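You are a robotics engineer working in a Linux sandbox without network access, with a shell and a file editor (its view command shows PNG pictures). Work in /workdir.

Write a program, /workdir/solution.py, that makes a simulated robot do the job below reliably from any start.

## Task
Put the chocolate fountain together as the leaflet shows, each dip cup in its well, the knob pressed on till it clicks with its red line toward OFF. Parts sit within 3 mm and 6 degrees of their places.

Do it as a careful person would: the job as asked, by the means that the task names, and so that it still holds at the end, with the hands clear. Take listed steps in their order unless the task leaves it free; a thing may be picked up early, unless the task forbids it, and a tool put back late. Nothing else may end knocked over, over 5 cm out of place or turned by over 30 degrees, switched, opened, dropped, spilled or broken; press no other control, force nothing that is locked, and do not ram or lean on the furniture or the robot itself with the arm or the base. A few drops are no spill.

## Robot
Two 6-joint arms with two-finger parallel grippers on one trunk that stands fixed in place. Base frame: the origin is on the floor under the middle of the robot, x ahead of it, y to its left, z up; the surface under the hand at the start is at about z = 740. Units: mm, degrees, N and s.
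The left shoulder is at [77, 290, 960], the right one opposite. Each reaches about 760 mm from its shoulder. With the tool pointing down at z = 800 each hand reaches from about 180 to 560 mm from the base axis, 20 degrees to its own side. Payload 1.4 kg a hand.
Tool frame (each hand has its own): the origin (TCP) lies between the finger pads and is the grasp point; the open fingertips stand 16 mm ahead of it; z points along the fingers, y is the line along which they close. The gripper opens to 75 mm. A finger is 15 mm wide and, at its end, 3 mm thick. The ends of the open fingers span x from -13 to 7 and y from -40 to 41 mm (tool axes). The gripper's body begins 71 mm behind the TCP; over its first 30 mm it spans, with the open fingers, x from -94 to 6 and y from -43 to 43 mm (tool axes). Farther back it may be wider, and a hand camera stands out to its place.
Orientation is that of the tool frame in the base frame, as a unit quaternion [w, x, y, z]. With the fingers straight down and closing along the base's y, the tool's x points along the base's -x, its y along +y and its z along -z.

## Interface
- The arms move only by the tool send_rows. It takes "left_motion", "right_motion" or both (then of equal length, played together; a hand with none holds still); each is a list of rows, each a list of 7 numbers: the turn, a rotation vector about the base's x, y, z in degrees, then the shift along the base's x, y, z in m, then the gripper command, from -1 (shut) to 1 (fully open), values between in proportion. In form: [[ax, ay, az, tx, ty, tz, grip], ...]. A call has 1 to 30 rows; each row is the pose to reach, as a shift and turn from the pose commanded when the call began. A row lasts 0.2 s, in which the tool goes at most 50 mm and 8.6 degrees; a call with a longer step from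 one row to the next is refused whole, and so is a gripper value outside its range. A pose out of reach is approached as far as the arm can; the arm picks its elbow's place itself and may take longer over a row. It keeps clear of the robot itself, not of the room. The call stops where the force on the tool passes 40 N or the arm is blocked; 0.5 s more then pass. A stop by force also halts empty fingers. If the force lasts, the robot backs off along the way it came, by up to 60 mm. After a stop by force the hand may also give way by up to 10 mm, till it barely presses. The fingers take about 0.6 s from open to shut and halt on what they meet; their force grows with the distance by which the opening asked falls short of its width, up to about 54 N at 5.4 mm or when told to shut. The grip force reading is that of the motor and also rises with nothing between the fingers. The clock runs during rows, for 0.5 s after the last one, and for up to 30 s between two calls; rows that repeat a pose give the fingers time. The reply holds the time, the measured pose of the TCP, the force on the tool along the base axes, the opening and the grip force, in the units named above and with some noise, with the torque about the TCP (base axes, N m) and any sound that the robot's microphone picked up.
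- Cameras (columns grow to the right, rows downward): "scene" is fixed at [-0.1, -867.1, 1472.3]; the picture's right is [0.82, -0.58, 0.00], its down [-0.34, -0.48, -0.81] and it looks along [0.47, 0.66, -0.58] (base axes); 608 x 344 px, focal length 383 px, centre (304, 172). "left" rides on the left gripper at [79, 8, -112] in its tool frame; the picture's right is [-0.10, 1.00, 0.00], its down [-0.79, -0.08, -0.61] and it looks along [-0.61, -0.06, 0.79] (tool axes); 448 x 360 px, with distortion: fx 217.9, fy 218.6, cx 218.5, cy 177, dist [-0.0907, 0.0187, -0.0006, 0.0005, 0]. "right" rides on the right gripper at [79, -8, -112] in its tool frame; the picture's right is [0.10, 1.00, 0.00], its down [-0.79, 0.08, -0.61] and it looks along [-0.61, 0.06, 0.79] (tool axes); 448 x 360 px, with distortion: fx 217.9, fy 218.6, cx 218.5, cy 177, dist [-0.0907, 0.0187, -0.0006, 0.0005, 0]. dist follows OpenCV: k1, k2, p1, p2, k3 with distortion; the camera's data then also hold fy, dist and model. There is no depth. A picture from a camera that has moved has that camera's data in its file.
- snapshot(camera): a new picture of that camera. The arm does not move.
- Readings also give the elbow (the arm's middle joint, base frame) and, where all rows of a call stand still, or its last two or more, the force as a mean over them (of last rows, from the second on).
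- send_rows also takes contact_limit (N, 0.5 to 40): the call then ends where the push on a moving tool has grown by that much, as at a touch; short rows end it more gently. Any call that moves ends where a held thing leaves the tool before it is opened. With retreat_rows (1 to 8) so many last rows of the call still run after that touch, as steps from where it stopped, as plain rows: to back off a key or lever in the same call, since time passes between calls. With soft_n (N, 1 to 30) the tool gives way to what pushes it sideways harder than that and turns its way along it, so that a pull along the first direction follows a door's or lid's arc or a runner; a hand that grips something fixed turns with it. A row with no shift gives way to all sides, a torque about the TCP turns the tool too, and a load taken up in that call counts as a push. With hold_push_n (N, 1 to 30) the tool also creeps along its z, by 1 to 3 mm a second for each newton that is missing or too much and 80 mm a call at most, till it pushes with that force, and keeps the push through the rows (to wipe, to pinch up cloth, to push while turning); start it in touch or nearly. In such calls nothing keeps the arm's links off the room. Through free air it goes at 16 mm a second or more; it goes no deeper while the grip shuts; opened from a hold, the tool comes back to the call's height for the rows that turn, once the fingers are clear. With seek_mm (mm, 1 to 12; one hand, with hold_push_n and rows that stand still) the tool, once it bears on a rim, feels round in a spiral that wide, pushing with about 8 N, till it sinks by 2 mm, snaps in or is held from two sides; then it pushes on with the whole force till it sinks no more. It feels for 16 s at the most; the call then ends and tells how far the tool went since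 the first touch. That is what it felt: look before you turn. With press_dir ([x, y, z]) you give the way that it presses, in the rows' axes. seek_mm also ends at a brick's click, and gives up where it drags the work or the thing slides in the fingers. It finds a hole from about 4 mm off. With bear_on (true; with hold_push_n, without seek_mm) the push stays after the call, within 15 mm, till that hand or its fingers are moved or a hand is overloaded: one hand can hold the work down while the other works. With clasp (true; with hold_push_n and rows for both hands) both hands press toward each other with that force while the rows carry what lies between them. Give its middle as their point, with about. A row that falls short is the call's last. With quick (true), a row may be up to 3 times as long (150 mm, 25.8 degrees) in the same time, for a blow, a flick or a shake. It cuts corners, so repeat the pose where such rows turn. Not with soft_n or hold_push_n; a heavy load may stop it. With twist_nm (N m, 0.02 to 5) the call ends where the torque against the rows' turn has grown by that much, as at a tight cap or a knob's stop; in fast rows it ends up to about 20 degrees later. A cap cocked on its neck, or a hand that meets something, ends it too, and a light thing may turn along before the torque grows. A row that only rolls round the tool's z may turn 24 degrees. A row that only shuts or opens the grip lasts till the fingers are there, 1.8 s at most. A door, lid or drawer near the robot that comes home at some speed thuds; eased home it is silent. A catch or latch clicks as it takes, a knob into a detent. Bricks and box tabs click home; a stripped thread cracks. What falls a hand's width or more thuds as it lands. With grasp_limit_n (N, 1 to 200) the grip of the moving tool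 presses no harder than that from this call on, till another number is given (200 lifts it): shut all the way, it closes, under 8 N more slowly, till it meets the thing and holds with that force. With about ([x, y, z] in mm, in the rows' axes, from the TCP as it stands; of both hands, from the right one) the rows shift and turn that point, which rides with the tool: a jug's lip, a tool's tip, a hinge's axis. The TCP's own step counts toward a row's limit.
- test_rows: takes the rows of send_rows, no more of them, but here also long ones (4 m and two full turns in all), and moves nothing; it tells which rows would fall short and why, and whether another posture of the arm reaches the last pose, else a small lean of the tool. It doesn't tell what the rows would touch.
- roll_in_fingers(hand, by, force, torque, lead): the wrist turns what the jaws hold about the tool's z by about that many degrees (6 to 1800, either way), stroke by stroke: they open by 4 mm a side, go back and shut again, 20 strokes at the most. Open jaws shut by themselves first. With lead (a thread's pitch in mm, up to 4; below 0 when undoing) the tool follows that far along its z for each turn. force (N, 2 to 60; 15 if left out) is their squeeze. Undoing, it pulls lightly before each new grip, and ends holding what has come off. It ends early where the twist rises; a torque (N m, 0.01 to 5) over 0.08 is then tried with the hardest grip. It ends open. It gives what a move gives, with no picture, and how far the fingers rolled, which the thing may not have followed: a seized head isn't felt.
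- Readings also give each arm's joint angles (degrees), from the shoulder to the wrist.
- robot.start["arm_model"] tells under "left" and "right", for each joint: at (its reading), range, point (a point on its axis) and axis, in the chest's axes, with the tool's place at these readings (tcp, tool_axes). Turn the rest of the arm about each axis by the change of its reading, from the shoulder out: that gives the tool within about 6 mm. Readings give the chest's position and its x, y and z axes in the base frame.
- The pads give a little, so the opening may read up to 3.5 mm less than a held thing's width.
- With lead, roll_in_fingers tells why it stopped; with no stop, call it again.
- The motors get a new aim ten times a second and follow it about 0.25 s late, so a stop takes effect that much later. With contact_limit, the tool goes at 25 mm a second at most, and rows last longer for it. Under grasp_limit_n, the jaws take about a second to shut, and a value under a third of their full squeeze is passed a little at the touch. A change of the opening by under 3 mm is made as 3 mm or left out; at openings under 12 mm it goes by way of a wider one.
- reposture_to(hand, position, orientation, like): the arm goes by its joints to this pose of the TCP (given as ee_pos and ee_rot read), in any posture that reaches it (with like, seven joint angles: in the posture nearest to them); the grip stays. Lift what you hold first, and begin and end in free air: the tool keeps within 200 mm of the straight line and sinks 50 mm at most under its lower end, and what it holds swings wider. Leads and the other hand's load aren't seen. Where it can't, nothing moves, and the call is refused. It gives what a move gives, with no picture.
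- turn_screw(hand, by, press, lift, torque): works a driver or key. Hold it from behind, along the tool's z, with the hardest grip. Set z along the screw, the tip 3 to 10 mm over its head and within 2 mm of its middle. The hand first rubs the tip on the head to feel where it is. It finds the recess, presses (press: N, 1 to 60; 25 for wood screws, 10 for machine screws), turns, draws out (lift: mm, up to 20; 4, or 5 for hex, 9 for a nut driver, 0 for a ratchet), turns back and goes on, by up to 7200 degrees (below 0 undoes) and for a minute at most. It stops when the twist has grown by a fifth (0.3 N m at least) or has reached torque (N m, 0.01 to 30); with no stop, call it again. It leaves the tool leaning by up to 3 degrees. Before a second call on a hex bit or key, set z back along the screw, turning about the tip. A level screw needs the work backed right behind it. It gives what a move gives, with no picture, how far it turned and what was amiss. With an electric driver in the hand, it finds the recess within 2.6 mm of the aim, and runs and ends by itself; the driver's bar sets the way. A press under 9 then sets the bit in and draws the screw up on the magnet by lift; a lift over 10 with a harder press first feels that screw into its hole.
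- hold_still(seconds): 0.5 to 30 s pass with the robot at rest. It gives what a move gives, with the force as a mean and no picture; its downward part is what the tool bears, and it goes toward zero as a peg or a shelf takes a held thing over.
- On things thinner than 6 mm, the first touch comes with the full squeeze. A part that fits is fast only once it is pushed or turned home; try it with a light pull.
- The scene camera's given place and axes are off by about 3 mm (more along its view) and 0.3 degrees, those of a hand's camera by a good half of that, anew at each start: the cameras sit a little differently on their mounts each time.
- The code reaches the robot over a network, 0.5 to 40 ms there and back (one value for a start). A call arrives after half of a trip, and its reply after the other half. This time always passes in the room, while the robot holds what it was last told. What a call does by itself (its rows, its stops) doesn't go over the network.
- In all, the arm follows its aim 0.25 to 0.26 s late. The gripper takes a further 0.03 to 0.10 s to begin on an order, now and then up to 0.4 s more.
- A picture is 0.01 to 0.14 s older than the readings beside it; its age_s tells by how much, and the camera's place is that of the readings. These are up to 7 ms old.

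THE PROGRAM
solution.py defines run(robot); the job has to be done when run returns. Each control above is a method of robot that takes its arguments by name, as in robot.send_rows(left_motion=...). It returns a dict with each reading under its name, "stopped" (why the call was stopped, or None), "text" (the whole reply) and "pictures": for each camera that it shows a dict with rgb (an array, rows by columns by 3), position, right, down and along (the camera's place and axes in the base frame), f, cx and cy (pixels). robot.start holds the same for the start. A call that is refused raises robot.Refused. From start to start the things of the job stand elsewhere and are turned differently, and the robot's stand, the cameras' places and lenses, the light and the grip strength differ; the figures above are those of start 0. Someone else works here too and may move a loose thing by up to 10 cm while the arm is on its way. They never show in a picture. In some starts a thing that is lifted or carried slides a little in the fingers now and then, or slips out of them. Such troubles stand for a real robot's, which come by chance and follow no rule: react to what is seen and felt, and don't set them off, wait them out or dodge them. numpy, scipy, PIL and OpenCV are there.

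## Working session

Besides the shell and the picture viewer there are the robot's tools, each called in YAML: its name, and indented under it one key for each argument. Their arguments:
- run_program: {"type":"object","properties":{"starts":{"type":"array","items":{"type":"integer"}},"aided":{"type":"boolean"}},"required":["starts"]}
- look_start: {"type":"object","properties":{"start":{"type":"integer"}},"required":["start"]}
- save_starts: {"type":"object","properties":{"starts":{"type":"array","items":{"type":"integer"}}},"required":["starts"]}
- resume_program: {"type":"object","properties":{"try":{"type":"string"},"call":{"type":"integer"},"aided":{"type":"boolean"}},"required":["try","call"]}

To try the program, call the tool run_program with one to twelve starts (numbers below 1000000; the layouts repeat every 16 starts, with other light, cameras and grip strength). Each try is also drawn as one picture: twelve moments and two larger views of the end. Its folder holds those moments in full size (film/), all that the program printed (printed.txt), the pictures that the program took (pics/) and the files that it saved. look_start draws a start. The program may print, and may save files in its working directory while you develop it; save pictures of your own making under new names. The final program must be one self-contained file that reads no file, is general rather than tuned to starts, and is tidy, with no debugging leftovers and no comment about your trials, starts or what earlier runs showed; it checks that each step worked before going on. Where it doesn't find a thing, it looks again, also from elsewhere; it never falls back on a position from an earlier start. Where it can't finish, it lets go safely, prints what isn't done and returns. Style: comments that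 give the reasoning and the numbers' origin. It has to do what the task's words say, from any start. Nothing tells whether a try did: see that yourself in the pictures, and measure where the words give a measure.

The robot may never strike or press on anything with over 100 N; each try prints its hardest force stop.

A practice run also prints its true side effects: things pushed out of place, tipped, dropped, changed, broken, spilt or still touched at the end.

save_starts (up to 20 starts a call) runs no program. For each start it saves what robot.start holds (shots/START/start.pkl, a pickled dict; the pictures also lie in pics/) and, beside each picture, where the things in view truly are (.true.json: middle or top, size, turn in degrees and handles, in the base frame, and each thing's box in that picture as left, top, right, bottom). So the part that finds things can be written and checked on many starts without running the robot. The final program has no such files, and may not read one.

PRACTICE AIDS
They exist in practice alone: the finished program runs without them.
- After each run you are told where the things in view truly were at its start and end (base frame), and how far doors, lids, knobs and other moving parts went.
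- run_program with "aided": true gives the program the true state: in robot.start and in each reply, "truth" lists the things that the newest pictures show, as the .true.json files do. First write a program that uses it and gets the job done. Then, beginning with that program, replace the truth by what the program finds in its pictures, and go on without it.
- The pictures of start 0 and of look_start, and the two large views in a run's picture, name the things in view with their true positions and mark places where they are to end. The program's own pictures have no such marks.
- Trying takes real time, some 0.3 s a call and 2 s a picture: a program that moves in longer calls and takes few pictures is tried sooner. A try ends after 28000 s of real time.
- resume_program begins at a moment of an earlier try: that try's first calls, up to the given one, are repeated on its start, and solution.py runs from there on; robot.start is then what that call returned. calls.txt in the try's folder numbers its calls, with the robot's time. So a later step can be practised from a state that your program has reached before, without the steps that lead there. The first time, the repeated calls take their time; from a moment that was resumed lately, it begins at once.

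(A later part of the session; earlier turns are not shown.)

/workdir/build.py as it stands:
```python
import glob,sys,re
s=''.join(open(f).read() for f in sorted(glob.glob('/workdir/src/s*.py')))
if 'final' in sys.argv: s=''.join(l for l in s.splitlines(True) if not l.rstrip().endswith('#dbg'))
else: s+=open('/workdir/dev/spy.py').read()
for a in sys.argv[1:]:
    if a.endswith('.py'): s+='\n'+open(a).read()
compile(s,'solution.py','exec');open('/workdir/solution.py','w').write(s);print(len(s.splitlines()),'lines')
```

```bash
cd /workdir; cat src/s7_arm.py src/s8_job.py
```

```text
# -------------------------------------------------------------------- arms

class Unable(Exception):
    """A step can't be done as things are; the message says why."""


def read_pose(reply, side):
    w, x, y, z = reply[f"{side}_ee_rot"]
    return Pose(reply[f"{side}_ee_pos"], Rotation.from_quat([x, y, z, w]).as_matrix())


def camera_pose(data):
    axes = np.array([data["right"], data["down"], data["along"]], float).T
    return Pose(data["position"], Rotation.from_matrix(axes).as_matrix())


class Arms:
    """Moves the hands to true poses, and takes their pictures."""

    # Degrees by which friction leaves each joint behind its command, measured on slow ramps.
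    LAG = np.array([0.17, 0.47, 0.28, 0.31, 0.28, 0.23])

    def __init__(self, robot, names):
        self.robot, self.reply = robot, robot.start
        chest = np.array(robot.start["chest position"], float)
        self.chains = {side: Chain(chest + [60.0, y, 0.0]) for side, y in zip(SIDES, (300.0, -300.0))}
        self.aim = {side: read_pose(self.reply, side) for side in SIDES}
        mounts = {side: self.aim[side].inverse() @ camera_pose(robot.start["pictures"][side]) for side in SIDES}
        self.world = World(self.chains, mounts, names)
        self.opening = dict.fromkeys(SIDES, 75.0)
        self.table_hue = {}
        self.note(robot.start)

    def note(self, reply):
        self.reply = reply
        for side in SIDES:
            self.world.moved(side, self.chains[side].solve(read_pose(reply, side)))

    def gap(self, side):
        return self.reply[f"{side}_finger_gap"]

    def commands(self, side, legs, stride):
        """Poses to command, one a row, that take the joints along the legs; and where they should end."""
        chain, q = self.chains[side], self.world.q[side]
        poses, command = [self.aim[side]], chain.solve(self.aim[side])
        for leg in legs:
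            path = np.array([q, *leg])
            steps = [chain.pose(a).twist_to(chain.pose(b)) for a, b in zip(path, path[1:])]
            rows = np.r_[0, np.cumsum([max(np.linalg.norm(step[:3]) / stride, np.linalg.norm(step[3:]) / 6.0) + 1e-6
                                       for step in steps])]
            # A first short step takes up the slack; the leg eases out so that its corner isn't cut.
            marks = np.linspace(0, rows[-1], int(np.ceil(rows[-1])) + 1)
            marks = np.r_[0.15 * marks[1], marks[1:-1], rows[-1] - 0.25 * marks[1], rows[-1]]
            for mark in marks:
                target = np.array([np.interp(mark, rows, angles) for angles in path.T])
                heading = np.interp(mark + 0.5, rows, rows), np.interp(mark - 0.5, rows, rows)
                way = np.array([np.subtract(*np.interp(heading, rows, angles)) for angles in path.T])
                command = target + self.LAG * np.clip(way / 0.04, -1, 1)
                pose = chain.pose(command)
                step = poses[-1].twist_to(pose)
                count = int(max(np.linalg.norm(step[:3]) / 48, np.linalg.norm(step[3:]) / 8.3)) + 1
                poses += [poses[-1].twisted(step * (i + 1) / count) for i in range(count)]
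            q = path[-1]
        return poses[1:], q

    def send(self, poses, **options):
        """Play rows for one hand or both. Returns whether they ran to their end."""
        count = max(map(len, poses.values()))
        poses = {side: rows + rows[-1:] * (count - len(rows)) for side, rows in poses.items()}
        for first in range(0, count, 30):
            motions = {f"{side}_motion": [[*twist[3:].tolist(), *(twist[:3] / 1000).tolist(), self.opening[side] / 37.5 - 1]
                                          for twist in map(self.aim[side].twist_to, rows[first:first + 30])]
                       for side, rows in poses.items()}
            self.note(self.robot.send_rows(**motions, **options))
            if self.reply["stopped"] or any("out of reach" in key for key in self.reply):
                print("STOP", self.reply["stopped"], [k for k in self.reply if "reach" in k])  #dbg
                self.aim.update({side: read_pose(self.reply, side) for side in poses})
                return False
            self.aim.update({side: rows[first:first + 30][-1] for side, rows in poses.items()})
        return True

    def follow(self, legs, stride=35.0, free=True):
        """Take each hand in `legs` along its legs, at `stride` mm a row."""
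        plans = {side: self.commands(side, path, stride) for side, path in legs.items() if path}
        if plans and not self.send({side: poses for side, (poses, _) in plans.items()}):
            raise Unable("the arm was stopped on its way")
        for side, (_, q) in plans.items() if free else ():
            # What is left is sag under a load, or an aim that a stop has shifted: aim off by part of it next time.
            miss = self.chains[side].pose(q).twist_to(read_pose(self.reply, side))
            self.aim[side] = self.aim[side].twisted(0.4 * miss)

    def line(self, side, goal, stride=15.0, free=True):
        """Straight to the goal."""
        start = self.world.hand(side)
        twist = start.twist_to(goal)
        shares = np.linspace(0, 1, int(np.linalg.norm(twist) / 10) + 2)[1:]
        leg = [self.world.joints_for(side, start.twisted(twist * share)) for share in shares]
        if self.chains[side].margin(leg[-1]) < -6:
            raise Unable("a place is out of reach")
        self.follow({side: [leg]}, stride, free)

    def settle(self, side, goal, point, tolerance, stride=15.0):
        """Go to the goal, and correct till the readings put `point` (tool frame) that near its place."""
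        for count in range(5):
            self.line(side, goal, stride)
            twist = self.world.hand(side).twist_to(goal)
            miss = self.world.hand(side).to_world(point) - goal.to_world(point)
            if np.linalg.norm(miss * [1, 1, 0.5]) < tolerance and np.linalg.norm(twist[3:]) < 1.0:
                break
        print("  settle", count + 1, miss, twist[3:])  #dbg

    def fingers(self, side, opening, **options):
        self.opening[side] = float(opening)
        self.send({side: [self.aim[side]]}, **options)

    def picture(self, side):
        data = self.robot.snapshot(camera=side)["pictures"][side]
        mount = self.world.mounts[side]
        self.world.moved(side, self.chains[side].solve(camera_pose(data) @ mount.inverse()))
        picture = Picture(data, side, self.world.q[side], self.gap(side), mount)
        if side in self.table_hue:
            picture.label(self.table_hue[side])
        return picture


# --------------------------------------------------------------------- job

TOWER = ("basin", "long sleeve", "large tier", "short sleeve", "medium tier", "short sleeve", "small tier")
STEPS = ("knob", *WELLS, *TOWER, "auger", "crown")  # the leaflet's order
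# Looking poses of the left hand (the right one mirrors them): distance and heading from the
# arm's foot, height and tilt. Together they cover all of the table that is in reach.
SURVEY = ((270, -50, 1020, 5), (270, -5, 1020, 5), (270, 40, 1020, 5),
          (440, 30, 1050, 25), (440, -5, 1050, 25), (440, -40, 1050, 25))
REST = (280, 35, 1040, 15)
NARROW = 6.0  # nearly shut fingers hide the least of the picture


class Job:
    def __init__(self, robot):
        self.arms = Arms(robot, ("base", "holder", "leaflet") + STEPS)
        self.world = self.arms.world
        self.parts = self.world.things[3:]
        self.base = self.world["base"]
        self.table = None

    # ---- looking

    def polar_pose(self, side, radius, heading, height, tilt):
        heading = heading if side == "left" else -heading
        place = self.arms.chains[side].foot * [1, 1, 0] + about_z(heading) @ [radius, 0, height]
        return Pose(place, tool_axes(heading, tilt))

    def held(self, side):
        return next((thing for thing in self.world.known() if thing.carrier == side), None)

    def way(self, side, goal):
        load = self.held(side)
        balls = hand_balls(round(max(self.arms.gap(side), self.arms.opening[side])))
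        if load:
            balls = np.vstack([balls, load_balls(load.kind, self.world.hand(side).inverse() @ self.world.pose(load))])
        legs = Planner(self.world, [load]).route(side, goal, balls)
        if legs is None:
            raise Unable("no way is clear")
        return legs

    def travel(self, side, goal):
        self.arms.follow({side: self.way(side, goal)})

    def survey(self):
        pictures = []
        self.arms.opening = dict.fromkeys(SIDES, NARROW)
        # The hands sweep the same way, so that they never both reach for the middle.
        for index, (radius, heading, height, tilt) in enumerate(SURVEY):
            opposite = SURVEY[index // 3 * 3 + 2 - index % 3][1]
            self.arms.follow({side: self.way(side, self.polar_pose(side, radius, way, height, tilt))
                              for side, way in zip(SIDES, (heading, opposite))}, stride=45.0)
            pictures += [self.arms.picture(side) for side in SIDES]
        for side in SIDES:
            own = [picture for picture in pictures if picture.side == side]
            self.arms.table_hue[side] = table_hue(self.world, own)
            for picture in own:
                picture.label(self.arms.table_hue[side])
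        now = dict(self.world.q)
        round_parts = [part for part in self.parts if part.name != "auger"]
        for tolerance in (45.0, 12.0):  # the first round takes out the worst of the arms' errors
            find_round_parts(self.world, pictures, round_parts, tolerance)
        find_square_things(self.world, pictures, self.world.things[:3])
        for picture in pictures:
            self.world.match(picture, self.world.known())
        for side in SIDES:
            self.world.moved(side, now[side])
        self.table = colour_map(self.world, pictures, "table", 0)
        self.arms.follow({side: self.way(side, self.polar_pose(side, *REST)) for side in SIDES}, stride=45.0)

    def look(self, side, thing=None):
        picture = self.arms.picture(side)
        shares = self.world.match(picture, self.world.known())
        debug(self, picture, shares, thing)  #dbg
        return picture, shares

    def look_at_loose(self, side, part):
        picture = self.arms.picture(side)
        expected = self.world.pose(part).p
        if part.name != "auger":
            places = AREA.reshape(-1, 3)
            found = sightings(self.world, picture, part.kind, places[np.linalg.norm(places - expected, axis=1) < 140])
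            print("  sightings", [(place - expected, round(score, 2)) for place, score in found])  #dbg
            if found and np.linalg.norm(found[0][0] - expected) > 5:
                self.world.put(part, Pose(found[0][0]), 3 * ON_TABLE)
            self.world.loosen(part.slot, ON_TABLE)
        shares = self.world.match(picture, self.world.known())
        debug(self, picture, shares, part)  #dbg
        if part.name == "knob":
            self.read_mark(picture, part)
        return np.linalg.norm(self.world.pose(part).p - expected) < 12

    def read_mark(self, picture, knob):
        """The direction of the knob's red line in its own frame, by the reddest stroke on its top."""
        camera, pose = self.world.camera(picture), self.world.pose(knob)
        angles = np.radians(np.arange(0, 360, 1.0))[:, None, None]
        aside, out = np.arange(-1.0, 1.1, 0.25)[:, None], np.linspace(3.0, 9.0, 9)
        points = np.stack([out * np.cos(angles) - aside * np.sin(angles), out * np.sin(angles) + aside * np.cos(angles),
                           np.full((360, 9, 9), knob.kind.height)], -1)
        pixels = picture.project(camera, pose.to_world(points)).astype(np.float32)
        red = cv2.remap(picture.hue[..., 0], pixels.reshape(-1, 9, 2), None, cv2.INTER_CUBIC).reshape(360, 9, 9).mean(2)
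        red -= np.median(red)
        strong = np.maximum(red - 0.8 * red.max(), 0).sum(1)
        angle = bearing(strong @ np.c_[np.cos(angles.ravel()), np.sin(angles.ravel())])
        print("  mark", round(angle, 1), "world", round(bearing(pose.R @ about_z(angle)[:, 0]), 1), "red", red.max())  #dbg
        if red.max() > 0.12 and picture.shows(pixels).all():
            knob.mark = angle

    # ---- seats

    def seat(self, part):
        """The part's place in the base's frame."""
        if part.name == "knob":
            return np.array([SHAFT_X, 0.0, 27.0])
        if part.name in WELLS:
            return np.array([*WELLS[part.name], 10.0])
        if part.name == "auger":
            return np.array([HOUSING_X, 0.0, 64.0])
        below = [other for other in self.parts[:self.parts.index(part)] if other.name in TOWER]
        return np.array([HOUSING_X, 0.0, HOUSING_TOP - SPIGOT + sum(other.kind.height - SPIGOT for other in below)])

    def depth(self, part):
        """How far the part goes down from its first touch to its seat."""
        return {"knob": 9.0, "auger": 219.0, "crown": 22.0}.get(part.name, 16.0 if part.name in WELLS else SPIGOT)

    def needed_turn(self, part):
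        """Degrees by which the part has to be turned; None if it is the same all round."""
        if part.name != "knob" or part.mark is None:
            return None
        line = self.world.pose(part).R @ about_z(part.mark)[:, 0]
        return bearing(self.world.pose(self.base).R[:, 1]) - bearing(line)  # OFF lies along the base's y

    # ---- choosing

    def plan(self, part):
        """Side, tilt, headings for taking and leaving, and a place on the table if it has to stop over."""
        planner = Planner(self.world, [part] + [self.world["holder"]] * (part.name == "auger"))
        tilts = (60, 90) if part.name == "auger" else (0, 65)
        here, seat = self.world.pose(part).p, self.world.pose(self.base).to_world(self.seat(part))
        take = planner.grasp_costs(part.kind, here, taking_gap(part.kind), 70 if part.name == "auger" else 25, tilts)
        leave = planner.grasp_costs(part.kind, seat + 10 * UP * (part.name == "auger"), leaving_gap(part.kind), self.depth(part) + 15, tilts)
        needed = self.needed_turn(part)
        steps = np.arange(len(HEADINGS))
        allowed = np.zeros(len(steps)) if needed is None else np.where(steps == round(needed / 10) % len(steps), 0, np.inf)
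        direct = pair_costs(take, leave) + allowed
        best = direct.min(), (*best_pair(take, leave, direct.argmin()), None)
        print("  direct", round(best[0], 1), "take", take.min((1, 2)), "leave", leave.min((1, 2)))  #dbg
        detour = 20.0
        if best[0] > take.min() + leave.min() + detour and part.name != "auger":
            for place in self.free_places(planner, part, here, seat):
                over = planner.grasp_costs(part.kind, place, taking_gap(part.kind), 25, tilts)
                second = pair_costs(over, leave)
                total = pair_costs(take, over) + [(second + np.roll(allowed, -step)).min() for step in steps] + detour
                if total.min() < best[0]:
                    best = total.min(), (*best_pair(take, over, total.argmin()), place)
        print("  plan", round(best[0], 1), best[1])  #dbg
        if best[0] == np.inf:
            raise Unable("no grasp is in reach and clear of other things")
        return best[1]

    def free_places(self, planner, part, here, seat):
        """A few places of bare table, well apart, that make for a short way."""
        bare = cv2.distanceTransform((self.table > 0.5).astype(np.uint8), cv2.DIST_L2, 5) * CELL
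        places = AREA[::5, ::5][bare[::5, ::5] > part.kind.radius + 12]
        room = np.min([solid.distance(pose.to_local(places + 5 * UP)) for solid, pose in planner.solids[:-2]], axis=0)
        reaches = np.array([np.linalg.norm((places - chain.foot)[:, :2], axis=1) for chain in self.arms.chains.values()])
        costs = (np.linalg.norm(places - here, axis=1) + np.linalg.norm(places - seat, axis=1)) / 10
        costs += np.maximum(0, 60 - room + part.kind.radius) + np.maximum(0, reaches.min(0) - 420) / 3
        costs += np.maximum(0, reaches.max(0) - 520) / 8
        costs[room < part.kind.radius + 15] = np.inf
        chosen = []
        while len(chosen) < 8 and costs.min(initial=np.inf) < np.inf:
            chosen.append(places[costs.argmin()])
            costs[np.linalg.norm(places - chosen[-1], axis=1) < 55] = np.inf
        return chosen

    # ---- handling

    def take(self, part, side, tilt, heading):
        arms, world = self.arms, self.world

        def grasp():
            return grasp_pose(part.kind, world.pose(part).to_world(part.kind.grip_height * UP) - part.kind.grip_height * UP,
                              heading, tilt)

        arms.opening[side] = taking_gap(part.kind)
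        self.travel(side, hover_pose(grasp()))
        unmarked = part.name == "knob" and part.mark is None
        if not self.look_at_loose(side, part) or unmarked:
            return False
        arms.settle(side, grasp(), GRIP_POINT, 1.5)
        self.look(side, part)
        if np.linalg.norm(world.hand(side).p - grasp().p) > 2.0:
            arms.settle(side, grasp(), GRIP_POINT, 1.2)
        arms.fingers(side, 0.0, grasp_limit_n=25 if part.name in WELLS else 200)
        print("  gap", arms.gap(side), arms.reply[side + "_gripper_force"])  #dbg
        local = world.hand(side).inverse() @ world.pose(part)
        print("  local", local.to_world(part.kind.grip_height * UP) - GRIP_POINT, local.R[:, 2])  #dbg
        local.p[1] -= local.to_world(part.kind.grip_height * UP)[1]
        world.put(part, local, [1.5, 1.5, 1.0, 1.5, 1.5, 0], side)
        arms.line(side, world.hand(side).shifted((70 if part.name == "auger" else 25) * UP))
        self.look(side, part)
        return True

    def hand_for(self, part, side, place, heading):
        """The hand's pose that has the held part upright at the place."""
        local = self.world.hand(side).inverse() @ self.world.pose(part)
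        axes = (self.world.hand(side).R)
        up = axes @ local.R[:, 2]
        axes = turn(unit(np.cross(up, UP)) * np.degrees(np.arccos(np.clip(up[2], -1, 1)))) @ axes
        axes = about_z(heading + 90 - bearing(axes[:, 1])) @ axes
        return Pose(place - axes @ local.p, axes), local.p

    def leave(self, part, side, heading, stop_over):
        arms, world = self.arms, self.world
        depth = 0.0 if stop_over is not None else self.depth(part)
        if stop_over is None and part.name == "knob":
            heading = bearing(world.hand(side).R[:, 1]) - 90 + self.needed_turn(part)

        def goal(height):
            place = stop_over if stop_over is not None else world.pose(self.base).to_world(self.seat(part))
            return self.hand_for(part, side, place + height * UP, heading)

        self.travel(side, goal(depth + 15)[0])
        self.look(side, part)
        if stop_over is None:
            arms.settle(side, *goal(depth + 4), 0.6)
            self.look(side, part)
            pose, point = goal(depth + 4)
            if np.linalg.norm((world.hand(side).to_world(point) - pose.to_world(point))[:2]) > 0.6:
                arms.settle(side, pose, point, 0.6)
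        pose, point = goal(-2.0)
        arms.line(side, pose, 5.0, free=False)
        print("  down", world.hand(side).to_world(point) - goal(0)[0].to_world(point), arms.reply[side + "_force"])  #dbg
        if stop_over is None and part.name == "knob":
            for push in (6, 12, 18, 24):
                arms.line(side, goal(-push)[0], 3.0, free=False)
                print("  press", push, world.hand(side).to_world(point) - goal(0)[0].to_world(point), arms.reply[side + "_force"], extras(arms.reply))  #dbg
            arms.line(side, goal(0)[0], 5.0, free=False)
        self.look(side, part)
        pose = world.pose(part)
        arms.fingers(side, leaving_gap(part.kind))
        if stop_over is None:
            local = world.pose(self.base).inverse() @ pose
            world.put(part, Pose(local.p, about_z(bearing(local.R[:, 0]))), [1.5, 1.5, 2, 1.5, 1.5, 0], self.base)
            part.placed = True
        else:
            world.put(part, Pose([*pose.p[:2], TABLE_Z], about_z(bearing(pose.R[:, 0]))), 1.5 * ON_TABLE)
        arms.line(side, hover_pose(world.hand(side)))
        picture, _ = self.look(side, part)
        if part.name == "knob":
            self.read_mark(picture, part)

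    def fit(self, part):
        for _ in range(5):
            print(part.name, self.arms.reply["clock"])  #dbg
            side, tilt, take_heading, leave_heading, stop_over = self.plan(part)
            other = SIDES[side == "left"]
            self.travel(other, self.polar_pose(other, *REST))
            if self.take(part, side, tilt, take_heading):
                self.leave(part, side, leave_heading, stop_over)
                if part.placed:
                    return
        raise Unable("it would not go on")


def run(robot):
    job = Job(robot)
    job.survey()
    for part in job.parts[:12]:
        job.fit(part)
```

```bash
cd /workdir; cat dev/lib.py dev/t5.py dev/t6.py dev/t7.py mont.py
```

```text
import sys,pickle,glob,json,time
sys.path.insert(0,'/workdir')
from mont import mont
for _f in sorted(glob.glob('/workdir/src/s*.py')): exec(compile(open(_f).read(),_f,'exec'))
np.set_printoptions(precision=2,suppress=True,linewidth=200)
def load(run): return pickle.load(open(f'/workdir/runs/{run}/log.pkl','rb'))
def runname(s): return ('008' if s<28 else '009')+f'_start{s}'
def quat(q): return Rotation.from_quat([q[1],q[2],q[3],q[0]]).as_matrix()
def campose(pic):
    u,_,v=np.linalg.svd(np.array([pic['right'],pic['down'],pic['along']],float).T);return Pose(pic['position'],u@v)
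def reading(r,side): return Pose(r[side+'_ee_pos'],quat(r[side+'_ee_rot']))
TN={'fountain base':'base','fountain basin':'basin','long tower sleeve':'long sleeve','short tower sleeve':'short sleeve','large fountain tier':'large tier','medium fountain tier':'medium tier','small fountain tier':'small tier','fountain auger':'auger','fountain crown':'crown','control knob':'knob','fountain leaflet':'leaflet','auger holder':'holder',**{c+' dip cup':c+' cup' for c in('pink','teal','yellow','purple')}}
NAMES=list(KINDS)+['short sleeve']
CH={'left':Chain([60,300,960]),'right':Chain([60,-300,960])}
def setup(L):
    mounts={}
    for e in L:
        if e['cam']!='scene' and e['cam'] not in mounts: mounts[e['cam']]=reading(e['read'],e['cam']).inverse()@campose(e['pic'])
    w=World(CH,mounts,NAMES);pics=[]
    for e in L:
        if e['cam']=='scene':continue
        s=e['cam'];q=CH[s].solve(campose(e['pic'])@mounts[s].inverse());p=Picture(e['pic'],s,q,e['read'][s+'_finger_gap'],mounts[s]);p.tag=e['tag'];pics.append(p)
    return w,pics
def truths(L):
    T=[]
    for e in L:
        for t in e['truth'] or []:
            n=TN.get(t['name'])
            if n is None: continue
            if not any(a==n and np.hypot(*(np.array(t['centre'])-b['centre'])[:2])<30 for a,b in T): T.append((n,t))
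    out=[]
    for n,t in T:
        R=about_z(t['yaw']+90);p=np.array(t['centre'][:2]+[t['foot_top_z'][0]],float)
        if n=='leaflet':p=p-96*R[:,0]
        out.append((n,Pose(p,R)))
    return out
def draw(w,p,sc=2,things=None,gamma=.8):
    im=cv2.resize((255*(p.rgb[...,::-1]/255.)**gamma).astype(np.uint8),None,fx=sc,fy=sc,interpolation=cv2.INTER_CUBIC)
    w.moved(p.side,p.q);cam=w.camera(p)
    for t,(P,S) in w.visible_edges(p,things or w.known()).items():
        for u in (p.project(cam,w.pose(t).to_world(P))+.5)*sc-.5: cv2.circle(im,tuple(np.round(u*16).astype(int)),10,(0,0,255),-1,cv2.LINE_AA,4)
    cs,_=cv2.findContours(cv2.resize(p.free,None,fx=sc,fy=sc,interpolation=0),cv2.RETR_LIST,cv2.CHAIN_APPROX_NONE);cv2.drawContours(im,cs,-1,(255,200,0),1)
    return im[::-1,::-1].copy()
from lib import *
from multiprocessing import Pool
import io,contextlib
def report(w,L):
    o=[]
    for n,P in truths(L):
        c=[t for t in w.known() if t.name==n]
        if not c:o.append((n,None));continue
        t=min(c,key=lambda t:np.linalg.norm(w.pose(t).p-P.p));o.append((n,w.pose(t).p-P.p,P,w.pose(t)))
    G=[a for a in o if a[1] is not None and a[0] not in('leaflet','holder','auger') and np.linalg.norm(a[1])<40]
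    A=np.array([a[2].p[:2] for a in G]);B=np.array([a[3].p[:2] for a in G]);a,b=A-A.mean(0),B-B.mean(0);ang=np.degrees(np.arctan2((a[:,0]*b[:,1]-a[:,1]*b[:,0]).sum(),(a*b).sum()))
    G=Pose(np.r_[B.mean(0),0],about_z(ang))@Pose(np.r_[-A.mean(0),0]);s='gauge %s %.1f:'%(B.mean(0)-A.mean(0),ang)
    for a in o:
        if a[1] is None:s+=' MISSING '+a[0];continue
        e=(G@a[2]).twist_to(a[3]);s+=' %s %.1f'%(a[0][:4],np.hypot(*e[:2]))
        if a[0] in('base','leaflet'):s+='/%.1f'%e[5]
    return s
def job(s):
  f=io.StringIO()
  with contextlib.redirect_stdout(f):
    L=load(runname(s));w,pics=setup(L);pics=[p for p in pics if p.tag=='survey'];t0=time.time()
    for sd in SIDES:
        h=table_hue(w,[p for p in pics if p.side==sd])
        for p in pics:
            if p.side==sd:p.label(h)
    rnd=[t for t in w.things if t.name not in('base','leaflet','holder','auger')]
    find_round_parts(w,pics,rnd,45);r1=report(w,L)
    find_round_parts(w,pics,rnd,12);r2=report(w,L)
    find_square_things(w,pics,[w[n] for n in('base','holder','leaflet')]);r3=report(w,L)
    for p in pics:w.match(p,w.known())
    r4=report(w,L)
  return f"{s} {time.time()-t0:.0f}s "+f.getvalue().replace('\n','; ')+'\n  '+'\n  '.join([r1,r3,r4] if len(sys.argv)>1 else [r4])
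if __name__=='__main__':
    for r in Pool(2).imap(job,[int(a) for a in sys.argv[1:]] or range(16,32)):print(r)
from lib import *
# planner check on true layouts
import types
def debug(*a):pass
class R:pass
def make(s):
    r=R();r.start=pickle.load(open(f'../shots/{s%16}/start.pkl','rb'));j=Job(r);w=j.world;used=set()
    for n,P in truths(load(runname(s))):
        t=[t for t in w.things if t.name==n and t not in used][0];used.add(t);w.put(t,P,np.zeros(6))
    j.table=((AREA[...,0]>235)&(AREA[...,0]<800)&(np.abs(AREA[...,1]+60)<640)).astype(np.float32)
    w['knob'].mark=0
    return j
def job(s):
    import io,contextlib;f=io.StringIO();j=make(s);w=j.world;out=[];t0=time.time()
    for part in j.parts:
        for k in range(3):
            try:
                with contextlib.redirect_stdout(f):side,tilt,h0,h1,over=j.plan(part)
            except Unable: out.append(part.name+' FAIL');over=None
            else: out.append('%s %s%d %s%s'%(part.name[:4],side[0],tilt,f.getvalue().splitlines()[-1].split()[1],'' if over is None else '>'))
            if over is None:break
            w.put(part,Pose(over,about_z(h1-h0)@w.pose(part).R),np.zeros(6))
        w.put(part,Pose(j.seat(part)),np.zeros(6),j.base)
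    return '%d %.0fs '%(s,time.time()-t0)+', '.join(out)
if __name__=='__main__':
    from multiprocessing import Pool
    for r in Pool(2).imap(job,[int(a) for a in sys.argv[1:]] or range(16,32)):print(r,flush=True)
from t6 import *
import cProfile,pstats
j=make(22);w=j.world;part=w['knob'];pl=Planner(w,[part]);seat=w.pose(j.base).to_world(j.seat(part));print(seat,w.pose(part).p)
names=[t.name+str(i) for t in w.known() if t is not part for i,s in enumerate(t.kind.solids)]+['table','counter']
for side in SIDES:
  for tilt in (35,40,45,50):
    for sw in (-40,-20,0,20,40):
        h=bearing(seat-CH[side].foot)+sw;g=grasp_pose(part.kind,seat,h,tilt);q=w.joints_for(side,g);G=pl.gaps(side,q,hand_balls(42))
        if CH[side].margin(q)>-8:print(side,tilt,sw,round(CH[side].margin(q)),[(n,round(float(x),1)) for n,x in zip(names,G) if x<15])
cProfile.run('j.plan(w["basin"])','/tmp/p');pstats.Stats('/tmp/p').sort_stats('tottime').print_stats(8)
import sys,cv2,numpy as np
def mont(files,out,cols,scale=1.0,labels=None):
    ims=[cv2.imread(f) if isinstance(f,str) else f for f in files]
    ims=[cv2.resize(i,None,fx=scale,fy=scale,interpolation=cv2.INTER_CUBIC if scale>1 else cv2.INTER_AREA) for i in ims]
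    h=max(i.shape[0] for i in ims);w=max(i.shape[1] for i in ims)
    rows=(len(ims)+cols-1)//cols
    M=np.zeros((rows*h,cols*w,3),np.uint8)
    for k,i in enumerate(ims):
        i=i.copy()
        if labels: cv2.putText(i,str(labels[k]),(3,14),0,0.45,(0,255,255),1)
        M[k//cols*h:k//cols*h+i.shape[0],k%cols*w:k%cols*w+i.shape[1]]=i
    cv2.imwrite(out,M)
if __name__=='__main__':
    mont(sys.argv[4:],sys.argv[1],int(sys.argv[2]),float(sys.argv[3]),[f.split('/')[-1] for f in sys.argv[4:]])
```

View /workdir/start0/pics/000_scene.png

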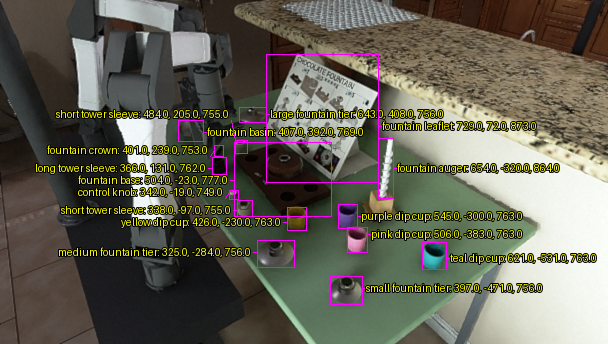

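```bash
cd /workdir; python3 build.py
```

```text
1355 lines
```

run_program:
  starts: [0]
  aided: true

```text
start 0: the program ran to its end; ended at 465 s after 344 calls; force stops 0; side effects: fountain cup pink broken; fountain cup purple broken; picture: runs/011_start0/film.png
truly, at the start (base frame, mm): fountain base middle [504.0, -23.0, 777.0], turned -93.0 degrees; fountain basin middle [407.0, 392.0, 769.0], turned -115.0 degrees; long tower sleeve middle [366.0, 131.0, 762.0], turned 65.0 degrees; large fountain tier middle [643.0, 408.0, 756.0], turned -152.0 degrees; short tower sleeve middle [484.0, 205.0, 755.0], turned 178.0 degrees; medium fountain tier middle [325.0, -284.0, 756.0], turned 108.0 degrees; short tower sleeve middle [338.0, -97.0, 755.0], turned 59.0 degrees; small fountain tier middle [397.0, -471.0, 756.0], turned -35.0 degrees; fountain auger middle [654.0, -320.0, 864.0], turned -113.0 degrees; fountain crown middle [401.0, 239.0, 753.0], turned 143.0 degrees; pink dip cup middle [506.0, -383.0, 763.0], turned -25.0 degrees; teal dip cup middle [621.0, -531.0, 763.0], turned -4.0 degrees; yellow dip cup middle [426.0, -230.0, 763.0], turned 7.0 degrees; purple dip cup middle [545.0, -300.0, 763.0], turned -55.0 degrees; control knob middle [342.0, -19.0, 749.0], turned -53.0 degrees; fountain leaflet middle [729.0, 72.0, 873.0], turned -90.0 degrees
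truly, at the end (base frame, mm): fountain base middle [504.0, -23.0, 777.0], turned -93.0 degrees; fountain basin middle [522.0, -24.0, 835.0], turned -165.0 degrees; long tower sleeve middle [523.0, -24.0, 878.0], turned 56.0 degrees; large fountain tier middle [523.0, -24.0, 908.0], turned 161.0 degrees; medium fountain tier middle [523.0, -23.0, 954.0], turned 149.0 degrees; short tower sleeve middle [523.0, -24.0, 977.0], turned 80.0 degrees; small fountain tier middle [523.0, -24.0, 1000.0], turned 25.0 degrees; fountain auger middle [654.0, -320.0, 864.0], turned -113.0 degrees; fountain crown middle [401.0, 239.0, 753.0], turned 143.0 degrees; pink dip cup middle [471.0, 98.0, 775.0], turned 25.0 degrees; teal dip cup middle [552.0, 94.0, 775.0], turned 56.0 degrees; yellow dip cup middle [457.0, -139.0, 775.0], turned 22.0 degrees; purple dip cup middle [538.0, -141.0, 775.0], turned -48.0 degrees; control knob middle [438.0, -19.0, 776.0], turned -85.0 degrees; fountain leaflet middle [729.0, 72.0, 873.0], turned -90.0 degrees
```

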